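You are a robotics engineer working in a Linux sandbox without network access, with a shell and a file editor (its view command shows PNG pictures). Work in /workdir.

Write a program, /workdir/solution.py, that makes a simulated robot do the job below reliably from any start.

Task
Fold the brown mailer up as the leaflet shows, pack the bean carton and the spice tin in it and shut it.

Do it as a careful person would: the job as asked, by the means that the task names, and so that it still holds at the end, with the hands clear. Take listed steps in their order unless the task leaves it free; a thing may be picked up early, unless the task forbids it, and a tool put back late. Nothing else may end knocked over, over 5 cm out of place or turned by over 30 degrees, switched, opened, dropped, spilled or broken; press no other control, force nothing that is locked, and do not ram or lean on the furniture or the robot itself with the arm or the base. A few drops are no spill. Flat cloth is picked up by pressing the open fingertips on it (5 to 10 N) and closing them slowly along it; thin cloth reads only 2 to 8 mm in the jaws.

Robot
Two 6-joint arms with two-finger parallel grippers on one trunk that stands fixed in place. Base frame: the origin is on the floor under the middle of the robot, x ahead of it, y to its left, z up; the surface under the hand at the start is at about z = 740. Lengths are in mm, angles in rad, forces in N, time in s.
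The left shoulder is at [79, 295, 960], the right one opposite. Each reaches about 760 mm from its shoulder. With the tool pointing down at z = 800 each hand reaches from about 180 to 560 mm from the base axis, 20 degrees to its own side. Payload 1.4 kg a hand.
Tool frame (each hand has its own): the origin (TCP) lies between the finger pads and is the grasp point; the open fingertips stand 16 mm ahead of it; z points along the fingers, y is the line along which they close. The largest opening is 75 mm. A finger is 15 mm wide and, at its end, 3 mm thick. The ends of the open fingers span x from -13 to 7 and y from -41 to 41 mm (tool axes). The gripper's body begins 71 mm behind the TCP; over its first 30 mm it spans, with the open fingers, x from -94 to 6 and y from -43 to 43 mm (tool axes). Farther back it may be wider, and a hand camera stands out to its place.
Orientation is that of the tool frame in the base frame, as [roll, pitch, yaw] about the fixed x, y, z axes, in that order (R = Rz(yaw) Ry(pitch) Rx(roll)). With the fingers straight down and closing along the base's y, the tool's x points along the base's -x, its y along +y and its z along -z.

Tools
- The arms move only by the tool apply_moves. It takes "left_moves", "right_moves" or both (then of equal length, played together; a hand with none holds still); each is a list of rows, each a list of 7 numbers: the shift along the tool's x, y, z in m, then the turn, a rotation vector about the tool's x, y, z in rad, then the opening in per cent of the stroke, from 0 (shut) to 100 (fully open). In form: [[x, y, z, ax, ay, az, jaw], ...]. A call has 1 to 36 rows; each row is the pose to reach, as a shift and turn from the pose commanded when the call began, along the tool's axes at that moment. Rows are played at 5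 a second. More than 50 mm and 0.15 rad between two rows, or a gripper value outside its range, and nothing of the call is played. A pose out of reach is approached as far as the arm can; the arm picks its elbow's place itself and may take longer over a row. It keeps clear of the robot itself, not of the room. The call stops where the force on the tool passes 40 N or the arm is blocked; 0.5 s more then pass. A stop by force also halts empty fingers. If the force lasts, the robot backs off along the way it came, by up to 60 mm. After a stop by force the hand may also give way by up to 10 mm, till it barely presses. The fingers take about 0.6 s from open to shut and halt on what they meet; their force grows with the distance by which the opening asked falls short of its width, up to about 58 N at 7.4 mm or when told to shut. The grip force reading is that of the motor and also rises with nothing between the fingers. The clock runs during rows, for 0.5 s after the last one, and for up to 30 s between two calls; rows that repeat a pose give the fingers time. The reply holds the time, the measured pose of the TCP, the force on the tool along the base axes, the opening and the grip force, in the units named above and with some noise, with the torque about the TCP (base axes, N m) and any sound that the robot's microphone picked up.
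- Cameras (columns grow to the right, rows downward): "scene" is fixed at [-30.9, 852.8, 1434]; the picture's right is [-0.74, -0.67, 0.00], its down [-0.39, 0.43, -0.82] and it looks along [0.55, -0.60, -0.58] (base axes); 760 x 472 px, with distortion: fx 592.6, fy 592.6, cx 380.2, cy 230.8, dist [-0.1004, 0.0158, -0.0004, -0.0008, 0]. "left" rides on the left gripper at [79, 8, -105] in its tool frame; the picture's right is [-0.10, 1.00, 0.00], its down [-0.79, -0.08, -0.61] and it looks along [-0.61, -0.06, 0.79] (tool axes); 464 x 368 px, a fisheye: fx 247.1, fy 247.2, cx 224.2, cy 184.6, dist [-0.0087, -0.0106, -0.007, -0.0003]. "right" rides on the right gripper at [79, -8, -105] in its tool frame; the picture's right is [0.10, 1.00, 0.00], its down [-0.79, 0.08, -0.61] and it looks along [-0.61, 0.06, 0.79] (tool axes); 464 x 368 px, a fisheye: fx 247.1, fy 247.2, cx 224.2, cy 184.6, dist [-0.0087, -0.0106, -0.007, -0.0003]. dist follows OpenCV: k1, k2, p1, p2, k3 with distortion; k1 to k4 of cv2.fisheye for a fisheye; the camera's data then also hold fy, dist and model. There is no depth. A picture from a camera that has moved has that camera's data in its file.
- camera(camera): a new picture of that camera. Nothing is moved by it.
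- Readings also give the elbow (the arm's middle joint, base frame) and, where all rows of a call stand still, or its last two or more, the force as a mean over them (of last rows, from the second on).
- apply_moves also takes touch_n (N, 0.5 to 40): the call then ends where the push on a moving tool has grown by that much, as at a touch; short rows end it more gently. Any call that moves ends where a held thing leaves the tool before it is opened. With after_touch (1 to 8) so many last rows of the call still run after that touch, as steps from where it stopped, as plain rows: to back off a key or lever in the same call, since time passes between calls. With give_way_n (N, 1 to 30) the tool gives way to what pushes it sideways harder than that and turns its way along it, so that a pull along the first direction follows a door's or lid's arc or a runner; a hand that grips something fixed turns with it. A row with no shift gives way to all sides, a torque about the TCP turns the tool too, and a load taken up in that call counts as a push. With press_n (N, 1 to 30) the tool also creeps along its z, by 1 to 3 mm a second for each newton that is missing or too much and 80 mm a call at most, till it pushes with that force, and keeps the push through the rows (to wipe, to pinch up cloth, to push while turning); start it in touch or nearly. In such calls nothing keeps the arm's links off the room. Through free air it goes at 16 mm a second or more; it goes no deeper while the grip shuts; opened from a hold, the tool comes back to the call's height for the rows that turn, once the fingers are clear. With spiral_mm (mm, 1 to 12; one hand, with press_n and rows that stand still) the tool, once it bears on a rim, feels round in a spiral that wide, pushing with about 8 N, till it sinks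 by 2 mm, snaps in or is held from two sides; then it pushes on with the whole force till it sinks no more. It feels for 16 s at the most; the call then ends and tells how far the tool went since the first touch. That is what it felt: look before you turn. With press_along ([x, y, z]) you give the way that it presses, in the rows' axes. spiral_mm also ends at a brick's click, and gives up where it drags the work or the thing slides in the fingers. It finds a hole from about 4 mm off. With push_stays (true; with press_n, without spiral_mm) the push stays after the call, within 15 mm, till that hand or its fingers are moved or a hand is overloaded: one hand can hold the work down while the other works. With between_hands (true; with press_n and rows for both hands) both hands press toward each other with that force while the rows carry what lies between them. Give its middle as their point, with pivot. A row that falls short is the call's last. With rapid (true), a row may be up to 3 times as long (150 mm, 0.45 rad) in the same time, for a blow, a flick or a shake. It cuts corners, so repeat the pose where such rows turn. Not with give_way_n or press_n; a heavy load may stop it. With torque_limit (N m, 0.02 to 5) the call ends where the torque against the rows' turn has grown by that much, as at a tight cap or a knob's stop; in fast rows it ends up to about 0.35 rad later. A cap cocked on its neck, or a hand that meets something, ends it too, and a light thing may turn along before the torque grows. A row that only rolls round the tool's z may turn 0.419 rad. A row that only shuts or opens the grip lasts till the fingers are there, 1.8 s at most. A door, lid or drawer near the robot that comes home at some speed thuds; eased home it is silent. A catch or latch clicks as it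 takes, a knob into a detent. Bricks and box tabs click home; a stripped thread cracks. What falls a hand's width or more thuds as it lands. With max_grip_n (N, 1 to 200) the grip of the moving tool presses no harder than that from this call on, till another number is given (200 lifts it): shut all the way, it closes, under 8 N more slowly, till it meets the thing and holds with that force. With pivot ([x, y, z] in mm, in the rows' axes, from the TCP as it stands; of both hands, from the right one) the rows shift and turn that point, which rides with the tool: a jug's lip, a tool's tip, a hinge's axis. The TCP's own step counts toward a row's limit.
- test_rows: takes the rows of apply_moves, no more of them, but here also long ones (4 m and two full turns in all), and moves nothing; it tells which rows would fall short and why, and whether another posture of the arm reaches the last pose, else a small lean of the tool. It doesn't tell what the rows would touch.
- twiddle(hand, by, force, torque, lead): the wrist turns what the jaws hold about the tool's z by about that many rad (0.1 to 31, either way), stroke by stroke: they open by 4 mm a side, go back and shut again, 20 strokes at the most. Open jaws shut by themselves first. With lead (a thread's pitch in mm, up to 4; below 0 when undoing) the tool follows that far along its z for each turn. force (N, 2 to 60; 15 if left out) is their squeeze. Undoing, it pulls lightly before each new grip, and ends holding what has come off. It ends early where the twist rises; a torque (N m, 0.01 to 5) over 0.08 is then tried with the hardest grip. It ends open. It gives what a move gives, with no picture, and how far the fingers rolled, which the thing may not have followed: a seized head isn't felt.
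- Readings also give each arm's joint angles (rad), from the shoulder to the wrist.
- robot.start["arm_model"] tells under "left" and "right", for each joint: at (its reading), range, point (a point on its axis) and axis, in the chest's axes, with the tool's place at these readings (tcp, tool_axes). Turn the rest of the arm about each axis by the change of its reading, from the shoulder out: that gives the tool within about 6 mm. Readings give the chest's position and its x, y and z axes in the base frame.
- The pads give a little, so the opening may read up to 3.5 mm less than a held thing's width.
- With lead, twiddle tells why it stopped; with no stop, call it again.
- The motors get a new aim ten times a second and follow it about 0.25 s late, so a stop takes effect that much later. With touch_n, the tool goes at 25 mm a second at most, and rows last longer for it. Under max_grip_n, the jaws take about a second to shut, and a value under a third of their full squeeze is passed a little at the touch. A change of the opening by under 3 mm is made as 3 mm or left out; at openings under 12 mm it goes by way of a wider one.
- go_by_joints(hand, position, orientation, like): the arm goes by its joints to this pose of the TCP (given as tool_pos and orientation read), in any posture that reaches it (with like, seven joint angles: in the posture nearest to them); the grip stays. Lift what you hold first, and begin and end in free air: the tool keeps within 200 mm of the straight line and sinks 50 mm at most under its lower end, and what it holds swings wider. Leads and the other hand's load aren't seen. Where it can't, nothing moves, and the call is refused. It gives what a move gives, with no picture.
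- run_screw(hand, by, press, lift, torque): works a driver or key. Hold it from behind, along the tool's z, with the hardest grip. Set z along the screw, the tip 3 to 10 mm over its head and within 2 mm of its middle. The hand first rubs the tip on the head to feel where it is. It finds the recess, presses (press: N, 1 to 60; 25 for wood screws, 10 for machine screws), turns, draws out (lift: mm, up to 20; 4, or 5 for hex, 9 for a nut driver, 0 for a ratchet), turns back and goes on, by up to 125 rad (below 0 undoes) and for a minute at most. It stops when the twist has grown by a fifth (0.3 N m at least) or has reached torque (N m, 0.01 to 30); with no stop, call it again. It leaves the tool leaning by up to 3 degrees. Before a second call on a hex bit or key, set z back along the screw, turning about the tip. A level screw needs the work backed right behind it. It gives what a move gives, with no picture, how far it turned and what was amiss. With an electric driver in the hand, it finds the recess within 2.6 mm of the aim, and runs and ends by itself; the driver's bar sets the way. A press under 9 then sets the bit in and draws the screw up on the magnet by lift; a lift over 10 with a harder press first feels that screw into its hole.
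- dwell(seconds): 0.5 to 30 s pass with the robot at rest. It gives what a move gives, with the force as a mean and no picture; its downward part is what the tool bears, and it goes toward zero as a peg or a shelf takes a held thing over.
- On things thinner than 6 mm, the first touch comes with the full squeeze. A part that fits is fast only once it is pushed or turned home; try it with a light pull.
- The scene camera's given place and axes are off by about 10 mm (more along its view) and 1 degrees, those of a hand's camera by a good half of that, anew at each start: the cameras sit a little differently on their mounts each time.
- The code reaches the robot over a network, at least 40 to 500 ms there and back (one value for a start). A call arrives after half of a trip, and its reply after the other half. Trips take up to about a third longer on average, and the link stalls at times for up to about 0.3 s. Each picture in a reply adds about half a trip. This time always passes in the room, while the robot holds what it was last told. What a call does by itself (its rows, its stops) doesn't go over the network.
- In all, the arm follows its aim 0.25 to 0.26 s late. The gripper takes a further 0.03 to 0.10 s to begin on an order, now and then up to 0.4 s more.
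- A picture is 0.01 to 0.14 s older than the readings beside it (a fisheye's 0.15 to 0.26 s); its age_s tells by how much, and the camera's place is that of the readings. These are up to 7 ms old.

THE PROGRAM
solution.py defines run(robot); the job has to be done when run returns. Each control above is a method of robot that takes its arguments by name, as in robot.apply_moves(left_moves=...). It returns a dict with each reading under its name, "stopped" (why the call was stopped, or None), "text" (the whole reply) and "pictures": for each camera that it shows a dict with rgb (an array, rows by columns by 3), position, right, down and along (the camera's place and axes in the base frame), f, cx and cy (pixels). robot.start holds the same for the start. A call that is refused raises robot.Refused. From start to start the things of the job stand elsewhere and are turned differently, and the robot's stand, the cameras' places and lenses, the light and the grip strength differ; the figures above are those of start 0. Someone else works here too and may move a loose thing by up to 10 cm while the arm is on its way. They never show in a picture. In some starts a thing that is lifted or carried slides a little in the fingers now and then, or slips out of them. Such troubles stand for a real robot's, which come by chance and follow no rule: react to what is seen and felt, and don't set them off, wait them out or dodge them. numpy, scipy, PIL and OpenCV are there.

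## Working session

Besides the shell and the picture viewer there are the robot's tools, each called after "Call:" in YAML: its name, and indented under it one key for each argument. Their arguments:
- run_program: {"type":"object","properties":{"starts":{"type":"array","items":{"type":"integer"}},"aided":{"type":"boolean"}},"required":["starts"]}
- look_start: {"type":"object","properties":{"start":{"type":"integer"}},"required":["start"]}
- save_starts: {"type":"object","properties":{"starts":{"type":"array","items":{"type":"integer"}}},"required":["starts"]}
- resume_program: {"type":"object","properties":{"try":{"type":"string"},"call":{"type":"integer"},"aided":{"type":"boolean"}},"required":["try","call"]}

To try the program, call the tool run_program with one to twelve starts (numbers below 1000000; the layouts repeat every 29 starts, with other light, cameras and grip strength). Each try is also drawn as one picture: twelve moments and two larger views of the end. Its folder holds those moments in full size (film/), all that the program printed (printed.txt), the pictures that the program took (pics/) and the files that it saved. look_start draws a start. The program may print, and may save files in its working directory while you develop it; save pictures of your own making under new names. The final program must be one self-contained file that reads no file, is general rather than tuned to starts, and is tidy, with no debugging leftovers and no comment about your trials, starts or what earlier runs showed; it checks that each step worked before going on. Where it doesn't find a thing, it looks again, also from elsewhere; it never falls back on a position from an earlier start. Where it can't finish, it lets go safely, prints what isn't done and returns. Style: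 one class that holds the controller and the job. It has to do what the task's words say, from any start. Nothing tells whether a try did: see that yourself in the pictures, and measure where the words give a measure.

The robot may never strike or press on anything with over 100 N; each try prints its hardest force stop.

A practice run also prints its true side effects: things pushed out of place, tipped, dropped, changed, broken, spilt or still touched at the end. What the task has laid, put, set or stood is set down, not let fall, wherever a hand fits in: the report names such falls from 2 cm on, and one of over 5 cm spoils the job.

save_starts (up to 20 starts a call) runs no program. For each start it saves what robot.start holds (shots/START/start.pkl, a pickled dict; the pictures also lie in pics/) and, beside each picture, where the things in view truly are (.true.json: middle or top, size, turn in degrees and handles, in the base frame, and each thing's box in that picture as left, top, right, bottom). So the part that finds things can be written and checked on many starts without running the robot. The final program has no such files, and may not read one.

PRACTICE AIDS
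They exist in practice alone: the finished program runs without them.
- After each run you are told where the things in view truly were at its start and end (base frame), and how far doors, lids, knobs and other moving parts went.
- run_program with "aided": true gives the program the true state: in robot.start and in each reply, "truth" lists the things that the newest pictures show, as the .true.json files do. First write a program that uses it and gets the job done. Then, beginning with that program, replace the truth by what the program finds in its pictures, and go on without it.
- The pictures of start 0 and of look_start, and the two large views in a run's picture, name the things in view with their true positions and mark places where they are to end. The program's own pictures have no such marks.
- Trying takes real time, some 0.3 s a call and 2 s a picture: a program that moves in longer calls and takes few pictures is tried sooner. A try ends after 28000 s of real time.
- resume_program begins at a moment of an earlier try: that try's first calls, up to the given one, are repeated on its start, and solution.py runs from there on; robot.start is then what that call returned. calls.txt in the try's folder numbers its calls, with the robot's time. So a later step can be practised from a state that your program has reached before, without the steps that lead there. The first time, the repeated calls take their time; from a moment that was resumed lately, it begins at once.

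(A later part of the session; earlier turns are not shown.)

```bash
cd /workdir; cat src/20_sight.py src/40_look.py
```

```text
def solid(points):
    return np.c_[points, np.zeros(len(points))][:, :3]


def hull(points):
    return cv2.convexHull(np.float32(points[:, :2]))[:, 0]


def sampled(corners, step=4.0):
    """Points along a closed outline."""
    corners = solid(corners)
    sides = []
    for a, b in zip(corners, np.roll(corners, -1, 0)):
        count = int(np.ceil(norm(b - a) / step))
        sides.append(a + np.outer(np.arange(count) + .5, b - a) / count)
    return np.concatenate(sides)


def shape_of(outlines, thickness=0, step=4.0):
    """Faces for the edge search: points along their outlines, and the face that owns each."""
    rims = [sampled(outline, step) for outline in outlines]
    owners = np.repeat(np.arange(len(rims)), [len(rim) for rim in rims])
    return Shape(np.concatenate(rims), owners, thickness)


def footprint(item):
    return vec(*item.size[:2]) / 2 * [(1, 1), (-1, 1), (-1, -1), (1, -1)]


def block(item):
    corners, height = footprint(item), item.size[2]
    sides = [[(*a, 0), (*b, 0), (*b, height), (*a, height)]
             for a, b in zip(corners, np.roll(corners, 1, 0))]
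    return shape_of([[(*corner, height) for corner in corners], *sides], step=2.5)


def finger_outline(side):
    """A finger of the open hand as its camera sees it."""
    inner = [(-42.6, 0, -40), (-22.2, 0, -10), (-15.4, 0, 0), (-11, 0, 5), (-3.5, 0, 12),
             (5, 0, 16.3)]
    outer = [(5, 2, 16.3), (6.5, 2.95, 14.5), (6.5, 4.8, 5), (6.5, 7.3, -10), (6.5, 10.9, -20),
             (6.5, 23.4, -50), (6.5, 24.85, -56)]
    return (np.array(inner + outer) + [0, STROKE / 2, 0]) * [1, side, 1]


Shape = namedtuple('Shape', 'points owners thickness')
Match = namedtuple('Match', 'shape normals targets tried')
BLANK = [outline for *_, outline in PANELS.values()]
MAILER = shape_of(BLANK, 3)
FINGERS = shape_of([finger_outline(1), finger_outline(-1)], step=2)
WOBBLE = vec(.6, .6, .6, .002, .002, .002)      # how far one picture's camera may be off
MOUNT_SPREAD = vec(5, 5, 5, .008, .008, .008)
ARM_SPREAD = np.r_[np.radians([.6, .7, .7, 3.5, 1.5, 2.5]), 2.5, 2.5, 2.5, MOUNT_SPREAD, 2.5, 1.5, 1.5, .004]
HOME = np.radians([-6, 6, 99, 76, 90, -6])      # a posture in which the readings are nearly true
SURVEY = ((310, 330, 960, 0, 0), (400, 330, 1010, 0, 20), (420, 110, 1000, -10, 20),
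          (330, 100, 930, -20, -5), (400, 60, 844, -90, 0), (300, 20, 834, 0, 10),
          (420, 100, 854, 20, -15), (350, 30, 864, -70, -5), (300, 250, 900, 60, 0))


def project(lens, points):
    """Pixels of points that are given in the frame of a fisheye camera."""
    radius = np.hypot(points[..., 0], points[..., 1]) + 1e-9
    angle = np.arctan2(radius, points[..., 2])
    focus, column, row, *bends = lens
    bend = np.polyval([*bends[::-1], 1], np.minimum(angle, 1.2) ** 2)
    return points[..., :2] * (focus * angle * bend / radius)[..., None] + [column, row]


def lookup(image, pixels, outside=np.nan):
    return map_coordinates(image, [pixels[..., 1], pixels[..., 0]], order=1, cval=outside)


def ramp(values, low, high):
    return np.clip((values - low) / (high - low), 0, 1)


def placed(shape, frames):
    frames = np.asarray(frames)[np.minimum(shape.owners, len(frames) - 1)]
    return np.einsum('nij,nj->ni', frames[:, :3, :3], shape.points) + frames[:, :3, 3]


def painted(size, outlines):
    mask = np.zeros(size, np.uint8)
    for outline in outlines:
        cv2.fillPoly(mask, [np.int32(outline * 16)], 1, shift=4)
    return mask


def split(shape, values):
    return np.split(values, np.flatnonzero(np.diff(shape.owners)) + 1)


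def hand_mask(size, lens, mount, gap):
    """The pixels that the camera's own hand hides."""
    finger = np.array([(7, 0, 17), (7, 4, 17), (-4, 0, 13), (-16, 0, 0), (-46, 0, -40),
                       (-94, 0, -57), (7, 26, -56), (7, 0, -56)]) + [0, gap / 2, 0]
    body = np.array([(x, y, z) for x in (7, -94) for y in (-55, 55) for z in (-56, -200)])
    hulls = []
    for corners in (finger, finger * [1, -1, 1], body):
        shares = np.linspace(0, .5, 4)[:, None, None, None]
        points = (shares * corners + (1 - shares) * corners[:, None]).reshape(-1, 3)
        hulls.append(hull(project(lens, apply(inv(mount), points))))
    return cv2.dilate(painted(size, hulls), np.ones((7, 7))) > 0


def tones(rgb):
    """How warm, how red and how light each pixel is."""
    red, green, blue = cv2.split(np.log(cv2.GaussianBlur(np.float32(rgb), (0, 0), .7) + 4))
    return np.array([red - blue, red - green, (red + green + blue) / 3])


def likeness(view, colour):
    """How much each pixel looks like the colour, from 0 to 1; not a number where it is hidden."""
    warm, red, light = view.tones
    share = {'brown': ramp(warm, .03, .39) * ramp(red, .5, .35), 'red': ramp(red, .15, .6),
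             'cream': ramp(warm, .03, .22) * ramp(red, .15, .1) + ramp(warm, -.05, -.3)}[colour]
    dark = (light < np.percentile(light, 80) - .8) & (share < .5)
    return np.where(view.hidden | dark | (light < 2.8), np.nan, share)


def match_edges(image, shape, lens, frames, window):
    """Find the shape's silhouette in the image, within the window of where the frames put it."""
    points = placed(shape, frames)
    pixels = project(lens, points)
    outlines = split(shape, pixels)
    normals = []
    for outline in outlines:
        run = (np.roll(outline, -1, 0) - np.roll(outline, 1, 0))[:, ::-1] * [1, -1]
        normals.append(run / (norm(run, axis=1)[:, None] + 1e-9) * np.sign((run * outline).sum()))
    normals = np.concatenate(normals)
    steps = np.eye(4, 3, -1)[3] * shape.thickness / 2
    shift = ((project(lens, placed(shape._replace(points=shape.points + steps), frames)) - pixels)
             * normals).sum(1)
    pixels = pixels + np.abs(shift)[:, None] * normals
    mask = np.float32(painted(image.shape, outlines))
    clear = lookup(mask, pixels[:, None] + normals[:, None] * vec(2, 3.5, 5)[:, None], 1).max(1) < .3
    offsets = np.arange(-window - 2.5, window + 2.6, .5)
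    profile = lookup(image, pixels[clear, None] + normals[clear, None] * offsets[:, None])
    fall = sliding_window_view(profile, 11, 1) @ vec(1, 1, 1, 1, 1, 0, -1, -1, -1, -1, -1) / 5
    tried = np.isfinite(fall[:, 2 * window]).sum()
    fall, offsets = np.nan_to_num(fall, nan=-1), offsets[5:-5]
    best = np.clip((fall * (1 - .3 * np.abs(offsets) / window)).argmax(1), 1, len(offsets) - 2)
    before, peak, after = (fall[np.arange(len(best)), best + step] for step in (-1, 0, 1))
    found = (peak > .35) & (np.minimum(before, after) > 0) & (peak > np.maximum(before, after) - .02)
    offset = offsets[best] + np.clip(.25 * (after - before) / np.maximum(2 * peak - before - after, 1e-6), -.5, .5)
    kept = np.flatnonzero(clear)[found]
    edges = Shape(shape.points[kept] + np.sign(shift[kept])[:, None] * steps, shape.owners[kept], 0)
    return Match(edges, normals[kept], (pixels * normals).sum(1)[kept] + offset[found], tried)


def misfit(match, lens, frames):
    return (project(lens, placed(match.shape, frames)) * match.normals).sum(1) - match.targets


def fit_edges(sights, arrange, spreads, windows):
    """The corrections with which shapes best meet their edges in the images.

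    A sight is an image and a shape. From corrections of about the size of the spreads, arrange
    gives each sight's lens and its frames in the camera. Also gives the share of edges that agree.
    """
    def setups(scaled):
        return [(lens, twist(wobble * WOBBLE) @ np.asarray(frames)) for (lens, frames), wobble in
                zip(arrange(scaled[:count] * spreads), scaled[count:].reshape(-1, 6))]

    def misfits(scaled):
        return np.concatenate([misfit(match, *setup) for match, setup in zip(matches, setups(scaled))])

    count = len(spreads)
    scaled = np.zeros(count + 6 * len(sights))
    nudges = block_diag(np.eye(count), np.tile(np.eye(6), len(sights))) / 100
    for window in windows:
        matches = [match_edges(*sight, *setup, window) for sight, setup in zip(sights, setups(scaled))]
        errors = misfits(scaled)
        slopes = np.array([misfits(scaled + nudge) - errors for nudge in nudges]).T * 100
        ends = np.cumsum([len(match.targets) for match in matches])[:-1]
        slopes = np.c_[slopes[:, :count], block_diag(*np.split(slopes[:, count:], ends))]
        step, scatter = np.zeros(len(scaled)), max(.5, window / 5)
        for width in (3, 2, 1, 1):
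            left = errors + slopes @ step
            weighted = slopes.T / (4 * scatter ** 2 * (1 + (left / width / scatter) ** 2))
            step = -np.linalg.solve(weighted @ slopes + np.eye(len(step)), weighted @ errors + scaled)
        scaled = scaled + step
    fit_edges.last = scaled, left
    return scaled[:count] * spreads, (np.abs(left) < 1).sum() / max(40, sum(m.tried for m in matches))


PLAN = np.stack(np.meshgrid(np.arange(120, 900, 4.0), np.arange(-680, 640, 4.0), indexing='ij'), -1)


def from_above(view, image, height=0):
    """The image drawn onto the plan of the table."""
    points = np.dstack([PLAN, np.full(PLAN.shape[:2], TABLE + height)])
    return lookup(image, project(view.lens, apply(inv(view.camera), points)))


def plan_evidence(views, colour, height=0):
    """From 1 where the plan has the colour to -1 where it has not."""
    seen = np.array([from_above(view, likeness(view, colour), height) for view in views])
    return np.nansum(2 * ramp(seen, .4, .8) - 1, 0) / np.maximum(np.isfinite(seen).sum(0), 1)


def search_plan(evidence, outlines):
    """The pose at which the outlines best cover the evidence, and how well, from 0 to 1."""
    half = int(np.abs(np.concatenate(outlines)).max() / 3.4) + 5
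    best = -np.inf, None
    for yaw in range(0, 360, 5):
        turned = [(outline @ rz(yaw)[:2, :2].T / 4 + half)[:, ::-1] for outline in outlines]
        inside = painted((2 * half + 1,) * 2, turned)
        ring = grown(inside, 16) - grown(inside, 4)
        kernel = (inside / inside.sum() - ring / ring.sum()) / 2
        score = cv2.filter2D(evidence, -1, kernel, borderType=cv2.BORDER_CONSTANT)
        if score.max() > best[0]:
            best = score.max(), flat_pose(*PLAN.reshape(-1, 2)[score.argmax()], yaw)
    return best[::-1]


def cells(points):
    return (np.asarray(points)[..., :2] - PLAN[0, 0])[..., ::-1] / 4


def covered(frames, outlines):
    """The cells of the plan that the outlines cover in any of the frames."""
    return painted(PLAN.shape[:2], [cells(apply(frame, solid(outline)))
                                    for frame in frames for outline in outlines])


def depth_in(mask):
    """How far each cell of the plan lies inside the mask."""
    return 4 * cv2.distanceTransform(np.uint8(mask > 0), cv2.DIST_L2, 5)


def grown(mask, margin):
    return np.uint8(depth_in(mask == 0) <= margin)


def least(field, points):
    """The lowest value that a field over the plan has at the points."""
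    return map_coordinates(field, cells(points).T[::-1], order=1, mode='nearest').min()


def bare_table(views, blank):
    """The cells of the plan that show the plain top on which the blank lies, and its near edge."""
    grain = []
    for view in views:
        light = np.float32(view.tones[2])
        fine = np.abs(light - cv2.GaussianBlur(light, (0, 0), 2.5))
        grain.append(from_above(view, np.where(view.hidden, np.nan, fine)))
    grain = np.ma.median(np.ma.masked_invalid(grain), 0).filled(1)
    ahead = PLAN[..., 0]
    edge = ahead[(np.median(grain, 1) > .024) & (ahead[:, 0] < 360)].max(initial=ahead.min())
    plain = (cv2.medianBlur(np.uint8(grain < .03), 5) | grown(blank, 18)) & (ahead > edge)
    labels = cv2.connectedComponents(grown(depth_in(plain) > 32, 32))[1]
    return labels == np.bincount(labels[blank > 0]).argmax(), edge


def nudged(frame, x, y, yaw):
    return pose(rz(yaw) @ frame[:3, :3], frame[:3, 3] + (x, y, 0))


def finger_sight(views):
    light = np.median([view.tones[2] for view in views], 0)
    return -2 * np.exp(light - np.percentile(light, 80)), FINGERS


def table_tone(views):
    """The warmth and redness of the grey table in these views."""
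    warm, red, light = (np.array([from_above(view, np.where(view.hidden, np.nan, view.tones[index]))
                                  for view in views]) for index in range(3))
    table = light > np.nanmedian(light)
    return vec(np.percentile(warm[table], 40), np.percentile(red[table], 40), 0)


def corrected(arm, change):
    """The arm with corrections to its joints' zeros, its place, its camera's mount and its lens."""
    bias, offset, mount, lens = np.split(change, [6, 9, 15])
    offset = offset + (forward(arm, HOME + arm.bias)[0] - forward(arm, HOME + arm.bias + bias)[0])[:3, 3]
    return SimpleNamespace(**{**vars(arm), 'bias': arm.bias + bias, 'offset': arm.offset + offset,
                              'shift': arm.offset + offset, 'mount': twist(mount) @ arm.mount,
                              'lens': arm.lens + np.r_[lens, 0, 0, 0]})


def camera_at(arm, q):
    return pose(origin=arm.offset) @ forward(arm, q + arm.bias)[0] @ arm.mount

    # ---- Looking

    def view(self, hand):
        """A picture from the hand at rest."""
        self.call('dwell', seconds=.5)
        return self.develop(SimpleNamespace(hand=hand, rgb=self.picture(hand)['rgb'],
                                            q=self.read_joints(hand), gap=self.read_gap(hand)))

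    def develop(self, view):
        """Give the view its camera's pose and its colours, as far as the hand is known."""
        arm = self.arms[view.hand]
        view.lens, view.camera = arm.lens, camera_at(arm, view.q)
        view.hidden = hand_mask(view.rgb.shape[:2], arm.lens, arm.mount, view.gap)
        view.tones = tones(view.rgb) - arm.grey[:, None, None]
        return view

    def calibrate(self, views):
        """Learn from views of the flat blank where it lies and where the hands truly are."""
        def arms_with(change):
            return {hand: corrected(self.arms[hand], own)
                    for hand, own in zip(HANDS, np.split(change[3:], 2))}

        def arrange(change):
            arms, blank = arms_with(change), nudged(box, *change[:3]) @ pose(origin=1.5 * UP)
            return ([(arm.lens, [inv(arm.mount)]) for arm in arms.values()]
                    + [(arms[view.hand].lens, [inv(camera_at(arms[view.hand], view.q)) @ blank])
                       for view in views])

        sights = []
        for hand, arm in self.arms.items():
            own = [view for view in views if view.hand == hand]
            sights.append(finger_sight(own))
            change, _ = fit_edges(sights[-1:], lambda change: [(arm.lens, [inv(twist(change) @ arm.mount)])],
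                                  MOUNT_SPREAD, (28, 14, 7, 3))
            arm.mount = twist(change) @ arm.mount
            arm.grey = arm.grey + table_tone([self.develop(view) for view in own])
        views = [self.develop(view) for view in views]
        box, _ = search_plan(plan_evidence(views, 'brown'), BLANK)
        sights += [(likeness(view, 'brown'), MAILER) for view in views]
        change, agreed = fit_edges(sights, arrange, np.r_[30, 30, 6, ARM_SPREAD, ARM_SPREAD],
                                   (36, 24, 16, 10, 6, 3, 3))
        self.box, self.arms = nudged(box, *change[:3]), arms_with(change)
        return agreed

    def look_around(self, hand, spots):
        """Views from spots that are given for the left hand."""
        side, views = 1 if hand == 'left' else -1, []
        for x, y, z, azimuth, tilt in spots:
            self.jump(hand, Way(aim(side * azimuth, tilt), vec(x, side * y, z), np.zeros(3), None))
            views.append(self.view(hand))
        self.stand_by(hand)
        return views

    def stand_by(self, hand):
        self.jump(hand, Way(aim(0, 0), vec(310, 330 if hand == 'left' else -330, 940), np.zeros(3), None))

    def survey(self):
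        """Find the blank, the table's free top and the items."""
        self.stand_by('right')
        for _ in range(3):
            arms = deepcopy(self.arms)
            views = [view for hand in HANDS for view in self.look_around(hand, SURVEY)]
            if self.calibrate(views) > .6:
                break
            for hand in HANDS:
                self.arms[hand] = arms[hand]
                self.arms[hand].told = self.read_pose(hand)
        else:
            raise Snag('the blank is not to be seen')
        for hand in HANDS:
            self.settle(hand)
        self.map_table([self.develop(view) for view in views])

    def map_table(self, views):
        """Find the items, and chart how far the table's edges and the furniture are."""
        table, self.edge = bare_table(views, covered([self.box], BLANK))
        ahead = PLAN[..., 0] - self.edge
        self.table = depth_in(grown(table, 60) & (ahead > 0))
        for item in ITEMS:
            self.places[item] = self.locate(item, views)
            if self.places[item] is not None:
                table = table | grown(covered([self.places[item]], [footprint(item)]), 45)
        holes = cv2.connectedComponents(np.uint8(table == 0))[1]
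        table = table | (np.bincount(holes.ravel())[holes] < 1200)
        self.table = depth_in(table & (ahead > 0))
        self.room = depth_in(table | (ahead < 70)) - depth_in((table == 0) & (ahead >= 70))

    def locate(self, item, views):
        """Where the item lies on the table in these views, or None."""
        evidence = plan_evidence(views, item.colour, item.size[2] / 2)
        place, score = search_plan(np.where(self.table > 0, evidence, -1), [footprint(item)])
        change, agreed = fit_edges(
            [(likeness(view, item.colour), block(item)) for view in views],
            lambda change: [(view.lens, [inv(view.camera) @ nudged(place, *change)]) for view in views],
            vec(10, 10, 10), (12, 8, 4, 3))
        self.last = score, agreed
        return nudged(place, *change) if score > .25 and agreed > .3 else None

    def vantage(self, hand, target, offset):
        """A way from which the camera, offset from the target, has it in the picture's clear half."""
        axes = aim(np.degrees(np.arctan2(-offset[1], -offset[0])),
                   np.degrees(np.arctan2(norm(offset[:2]), offset[2])) - 19)
        return Way(axes, target + offset + axes @ (TIP - self.arms[hand].mount[:3, 3]), np.zeros(3), None)

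    def glance(self, target, offset, *hinges):
        """Look at a point of the mailer with the working hand, to see how these hinges stand."""
        self.jump(self.worker, self.vantage(self.worker, apply(self.box, target * self.mirror),
                                            self.box[:3, :3] @ (offset * self.mirror)))
        self.track([self.view(self.worker)], hinges)

    def inspect(self, *hinges):
        """Look at the whole mailer from both sides, to see where it is and how these hinges stand."""
        points = apply(self.box, placed(MAILER, list(panel_frames(self.folds).values())))
        middle, views = (points.min(0) + points.max(0)) / 2, []
        for hand, side in zip(HANDS, (1, -1)):
            self.jump(hand, self.vantage(hand, middle, vec(max(-150, 270 - middle[0]), side * 270, TABLE + 320 - middle[2])))
            views.append(self.view(hand))
        self.track(views, hinges)

    def track(self, views, hinges):
        pass

    def height(self, name):
        """How high the far edge of a panel stands above the table."""
        outline = solid(PANELS[name][3])
        far = outline[norm(np.cross(outline - PANELS[name][1], PANELS[name][2]), axis=1).argmax()]
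        return apply(panel_frames(self.folds)[name], far)[2] - 1.5
```

```bash
cd /workdir; cat src/45_plan.py src/60_close.py
```

```text
    # ---- Making room

    def crowding(self, frames, points, margin=20):
        """How much the points come too near to the furniture as they ride through the frames."""
        return np.mean([max(0, margin - least(self.room, apply(frame, points))) for frame in frames])

    def route(self, start, goal, points):
        """Poses from the start to the goal, bowed aside as far as the furniture asks."""
        frames = between(start, goal)
        shares = np.sin(np.linspace(0, np.pi, len(frames)))
        routes = [[nudged(frame, *bow * share, 0) for frame, share in zip(frames, shares)] for bow in BOWS]
        costs = [self.crowding(route, points) + norm(bow) / 50 for route, bow in zip(routes, BOWS)]
        return routes[np.argmin(costs)]

    def choose_places(self):
        """Choose the station for the long walls, with the lid to one side, and the bench for the rest."""
        def station(side, x, shift):
            return flat_pose(x, shift - 40 * side, -90 - 90 * side)

        def cost(choice):
            side, x, shift = choice
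            goal = station(*choice)
            return (self.crowding([goal], MAILER.points) + abs(shift) / 7 + (405 - x) / 3
                    + abs(wrap(yaw_of(goal) - yaw_of(self.box))) / 3 - 8 * side)

        choice = min(product((1, -1), (405, 395, 385), range(-90, 91, 15)), key=cost)
        self.side, self.station = choice[0], station(*choice)
        reach = sampled(SIDE_ROOM + mirrored(SIDE_ROOM))
        self.bench = nudged(BENCH, *min(
            product((0, -5), range(-90, 91, 30), (-3, 0, 3)), key=lambda change:
            self.crowding([nudged(BENCH, *change)], reach, 10) + norm(change * vec(.3, .1, .5))))

    def clear_way(self):
        """Move the items to where neither the mailer nor the hands will sweep."""
        walls = placed(MAILER, list(panel_frames({**self.folds, 'front': 80, 'back': 80}).values()))
        swept = (covered(self.route(self.box, self.station, MAILER.points), [hull(MAILER.points)])
                 | covered(self.route(self.station, self.bench, walls), [hull(walls)])
                 | covered([self.station], [WALL_ROOM * vec(self.side, 1)])
                 | covered([self.bench], [SIDE_ROOM + mirrored(SIDE_ROOM)]))
        free = np.minimum(depth_in(swept == 0) - depth_in(swept), self.table + 10)
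        for item in ITEMS:
            self.find(item)
            if least(free, apply(self.places[item], sampled(footprint(item)))) < 22:
                self.park(item, free)

    def park(self, item, free):
        """Move the item to a near spot that lies deep in the free field and suits the hand."""
        grip = self.pick(item, (12, 22, 0, 35, -12, -24))
        place, rim = self.places[item], sampled(footprint(item), 15)
        changes = np.array(list(product(*[range(-300, 301, 20)] * 2, range(-90, 91, 30))))
        costs = [norm(change * vec(.06, .06, .03)) - min(40, least(free, apply(nudged(place, *change), rim)))
                 for change in changes]
        spots = (nudged(place, *changes[index]) for index in np.argsort(costs))
        spot = next((spot for spot in spots if self.handles(item, spot, grip)
                     and self.handles(item, spot, aim(0, item.tilt), aim(180, item.tilt))), place)
        way = self.holding(item, spot, grip)
        self.play({item.hand: [shifted(way, 25 * UP)._replace(gap=0)]})
        self.play({item.hand: [shifted(way, 4 * UP)._replace(gap=0)]}, step=6, hold=1)
        self.play({item.hand: [shifted(way, 4 * UP)]}, hold=3, max_grip_n=200)
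        self.play({item.hand: [shifted(way, 70 * UP)]})
        self.places[item] = spot

    def plan_slide(self, frames):
        """Both hands' tracks and axes, in two opposite notches, for as many frames as can be."""
        for count in sorted({int(np.ceil(share * len(frames))) for share in (1, .7, .5, .3)})[::-1]:
            pairs = [[notch_track(notch, frames[:count]) for notch in pair] for pair in NOTCH_PAIRS]
            pairs.sort(key=lambda tracks: max(
                np.abs(norm((track - self.arms[hand].points[0])[:, :2], axis=1) - 350).max()
                for hand, track in zip(HANDS, tracks)))
            for tracks in pairs:
                ahead = np.array(tracks)[..., 0] - self.edge
                climbs = (ahead > -12) & (ahead > np.minimum.accumulate(ahead, 1) + 2)
                if ((tracks[0] - tracks[1])[:, 1].min() > 40 and least(self.room, np.vstack(tracks)) > 45
                        and not (climbs & (np.minimum.accumulate(ahead, 1) < 3)).any()):
                    leans = [self.leaning(hand, track) for hand, track in zip(HANDS, tracks)]
                    if all(axes is not None for axes in leans):
                        return frames[:count], tracks, leans
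        raise Snag('the fingers find no hold on the blank')

    # ---- Packing

    def holding(self, item, place, grip):
        """The way of the open hand round the item, with its lower fingertip on the table."""
        return Way(place[:3, :3] @ grip, place[:3, 3] + abs(grip[2, 1]) * STROKE / 2 * UP, np.zeros(3), STROKE)

    def handles(self, item, place, *grips):
        """Whether the hand can take the item from the place with one of the grips."""
        return any(all(self.reaches(item.hand, shifted(self.holding(item, place, grip), height * UP))
                       for height in (0, 70)) for grip in grips)

    def choose_grip(self, item, tilts):
        """Tool axes in the item's frame with which the hand can take it across its width, or None."""
        grips = (rz(flip) @ rx(lean) @ aim(0, tilt)
                 for lean, tilt, flip in product((0, 8, -8), tilts, (0, 180)))
        return next((grip for grip in grips if self.handles(item, self.places[item], grip)), None)

    def find(self, item):
        """Look for the item if its place is not known."""
        for hand in (item.hand, *HANDS):
            if self.places[item] is None:
                self.places[item] = self.locate(item, self.look_around(hand, SURVEY[:2] + SURVEY[-1:]))
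        if self.places[item] is None:
            raise Snag(f'the {item.name} is not to be seen')

    def holds(self, item):
        return abs(self.read_gap(item.hand) - item.size[1]) < 7

    def pick(self, item, tilts):
        """Take the item with the fingers at one of the tilts; gives the grip."""
        hand = item.hand
        for _ in range(8):
            self.find(item)
            place, grip = self.places[item], self.choose_grip(item, tilts)
            if grip is None:
                raise Snag(f'the {item.name} is out of reach')
            above = shifted(self.holding(item, place, grip), 60 * UP)
            self.jump(hand, above)
            self.play({hand: [above]}, hold=2, max_grip_n=200)
            seen = self.places[item] = self.locate(item, [self.view(hand)])
            if seen is None:
                continue
            if (seen[:3, 0] @ place[:3, 0]) < 0:
                seen = self.places[item] = nudged(seen, 0, 0, 180)
            if norm(seen[:3, 3] - place[:3, 3]) > 15 or abs(wrap(yaw_of(seen) - yaw_of(place))) > 8:
                continue
            way = self.holding(item, seen, grip)
            self.play({hand: [shifted(way, 35 * UP)]})
            self.land(hand, way)
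            self.play({hand: [shifted(way, 3 * UP)]})
            self.play({hand: [shifted(way, 3 * UP)._replace(gap=0)]}, hold=4, max_grip_n=item.squeeze)
            self.play({hand: [shifted(way, 25 * UP)._replace(gap=0)]}, step=8)
            if self.holds(item):
                return grip
            self.play({hand: [shifted(way, 3 * UP), shifted(way, 60 * UP)]}, max_grip_n=200)
        raise Snag(f'the {item.name} cannot be picked up')

    def stow(self, item):
        """Set the item that its hand holds down on the mailer's floor."""
        self.assign(item.hand)
        x, y, yaw = item.berth
        axes = rz(yaw) @ rx(item.lean) @ aim(0, item.tilt)
        low = 6 + item.size[1] / 2 * cos_sin(abs(item.lean))[1]
        above = [self.way(axes, tip) for tip in
                 (vec(.8 * x, -40, 125), vec(.85 * x, -15, 90), vec(.95 * x, y - 10, 40))]
        self.work(*above, self.way(axes, (x, y, low + 5)), step=15)
        self.work(self.way(axes, (x, y, 6)), step=4, hold=1)
        self.work(self.way(axes, (x, y, 6), gap=item.size[1] + 8), hold=3, max_grip_n=200)
        self.work(*above[::-1], step=15)

    # ---- Shutting

    def let_go(self):
        arm = self.arms[self.helper]
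        self.pinned = None
        eased = arm.way._replace(tip=arm.way.tip + arm.shift, force=np.zeros(3))
        self.help(eased)
        self.help(eased._replace(gap=36), hold=2, max_grip_n=200)
        self.help(Way(eased.axes @ ry(15 * (eased.axes[2, 2] > -.45)), eased.tip - 110 * eased.axes[:, 2], eased.force, 36))

    def outside(self, flap, angle, gap, push=1, off=3.5):
        """A way with the front finger's tip at the outer face of a wing or of the tuck."""
        upright = max(0, cos_sin(angle)[0])
        lean = flap.lean * push * upright
        frames = panel_frames({**self.folds, 'lid': self.folds['lid'] + lean, flap.name: angle})
        lid, frame = rx(90 + max(3, self.folds['lid']) + 9 * upright), frames[flap.name]
        return self.way(lid @ in_plane(np.interp(angle, [60, 130], flap.slants)), apply(frame, (*flap.spot, -off)) - lid[:, 2] * gap / 2,
                        flap.push * push * (frame[:3, 2] - .7 * (flap is WING) * upright * frame[:3, 0]), gap)

    def pinching(self, flap, angle):
        """A way with one fingertip on the flap, and the other one behind the lid."""
        frames = panel_frames({**self.folds, 'lid': max(0, self.folds['lid']), flap.name: angle})
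        x, y, height = apply(inv(frames['lid']) @ frames[flap.name], (*flap.spot, 0))
        return self.way(frames['lid'][:3, :3] @ in_plane(flap.slants[1]),
                        apply(frames['lid'], (x, y, height / 2)), gap=height + 3)

    def fold_flap(self, flap, target):
        """Sweep a flap of the lid in with one finger, then pinch it toward the lid with both."""
        clear = self.outside(flap, 0, 0, 0, 25)
        self.work(shifted(clear, -50 * clear.axes[:, 2]), clear)
        for angles in np.array_split(np.arange(0, 126, 12), 6):
            self.work(*[self.outside(flap, a, np.interp(a, [30, 80], [0, 62]), min(1, a / 18))
                        for a in angles], step=10, hold=1)
        for angle in np.linspace(130, target, 3):
            self.work(self.pinching(flap, angle), step=5, hold=2)

    def leave_flap(self, flap):
        clear = self.outside(flap, 60, 62, 0, 12)
        self.work(self.outside(flap, 125, 56, .5), hold=2, max_grip_n=200)
        self.work(self.outside(flap, 95, 62, 0), clear, step=12)
        self.work(shifted(clear, -70 * clear.axes[:, 2]))

    def clamp_lid(self):
        """Hold the lid fast with the helping hand, across the hinge of its flat wing."""
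        frame = panel_frames(self.folds)['lid']
        clear, near, way = (self.way(frame[:3, :3] @ in_plane(-slant) @ rz(180), apply(frame, (x, y, 0)), gap=50)
                            for slant, x, y in ((50, -180, 260), (55, -140, 230), (74, -74, 203)))
        self.jump(self.helper, clear)
        self.help(clear, near, way, hold=1)
        self.help(way._replace(gap=0), hold=3, max_grip_n=50)
        self.pinned = .1

    def spreading(self, angle, back=0, push=0):
        """A way with the inner finger at the inner face of the wing's free edge."""
        frames = panel_frames({**self.folds, WING.name: angle})
        axes = aim(120, 68)
        edge = apply(frames[WING.name], (149, 188, 1.5))
        outward = unit(axes[:, 1] * axes[0, 1])
        return self.way(axes, edge + (20 - back) * axes[:, 2] + 25 * outward, push * outward, 50)

    def spread_wings(self, target):
        """Bend both wings outward at once, so that they come to rest square."""
        def both(*poses):
            ways = {}
            for hand, side in zip(HANDS, (-1, 1)):
                self.assign(hand, side)
                ways[hand] = [self.spreading(*p) for p in poses]
            return ways

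        for hand, ways in both((45, 60)).items():
            self.jump(hand, ways[0])
        self.play(both((45, 60), (112, 38), (112, 0)), hold=1)
        for angle in (100, 94, target):
            self.play(both((angle, 0, .5)), step=6, hold=2)
        self.play(both((100, 0), (100, 38), (45, 60)), step=12)

    def cornering(self, lid, tuck, reach=36, ease=0):
        """A way with one fingertip on the tuck and the other one on the lid's back."""
        frames = panel_frames({**self.folds, 'back': 90, 'lid': lid, 'tuck': tuck})
        axes = rx(90 + .35 * max(lid, 10)) @ in_plane(np.interp(lid, [10, 60], [45, 25]))
        front, closing = apply(frames['tuck'], (0, 249.3 + reach, -2.5)), axes[:, 1]
        gap = ease + (apply(inv(frames['lid']), front)[2] + 1.5) / (closing @ frames['lid'][:3, 2])
        return self.way(axes, front - closing * gap / 2, gap=gap)

    def on_lid(self, lid, push=2):
        """A way with the open hand's rear fingertip on the lid, near its front edge."""
        axes = rx(110) @ in_plane(25)
        frame = panel_frames({**self.folds, 'back': 90, 'lid': lid})['lid']
        return self.way(axes, apply(frame, (0, 212, -2)) + axes[:, 1] * 35, -push * UP, 70)

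    def shut_lid(self):
        """Bend the tuck in between two fingertips, lead it behind the front wall, press the lid home."""
        lid, tuck = self.folds['lid'], self.folds['tuck']
        first = self.cornering(lid, tuck, ease=25)
        self.work(shifted(first, 25 * UP), first, step=15)
        for share in (.33, .67, 1):
            self.work(self.cornering(lid + share * (30 - lid), tuck + share * (126 - tuck), ease=25 - 25 * share),
                      step=8, hold=1)
        for angle in (38, 46, 52, 58, 63, 68):
            self.work(self.cornering(angle, 126), step=8, hold=1)
        for angle in (70, 76, 82, 86, 90, 92):
            self.work(self.on_lid(angle), step=6, hold=1)
        self.work(self.on_lid(85, 0), step=4, hold=2)
        self.work(self.on_lid(60, 0), hold=5)
```

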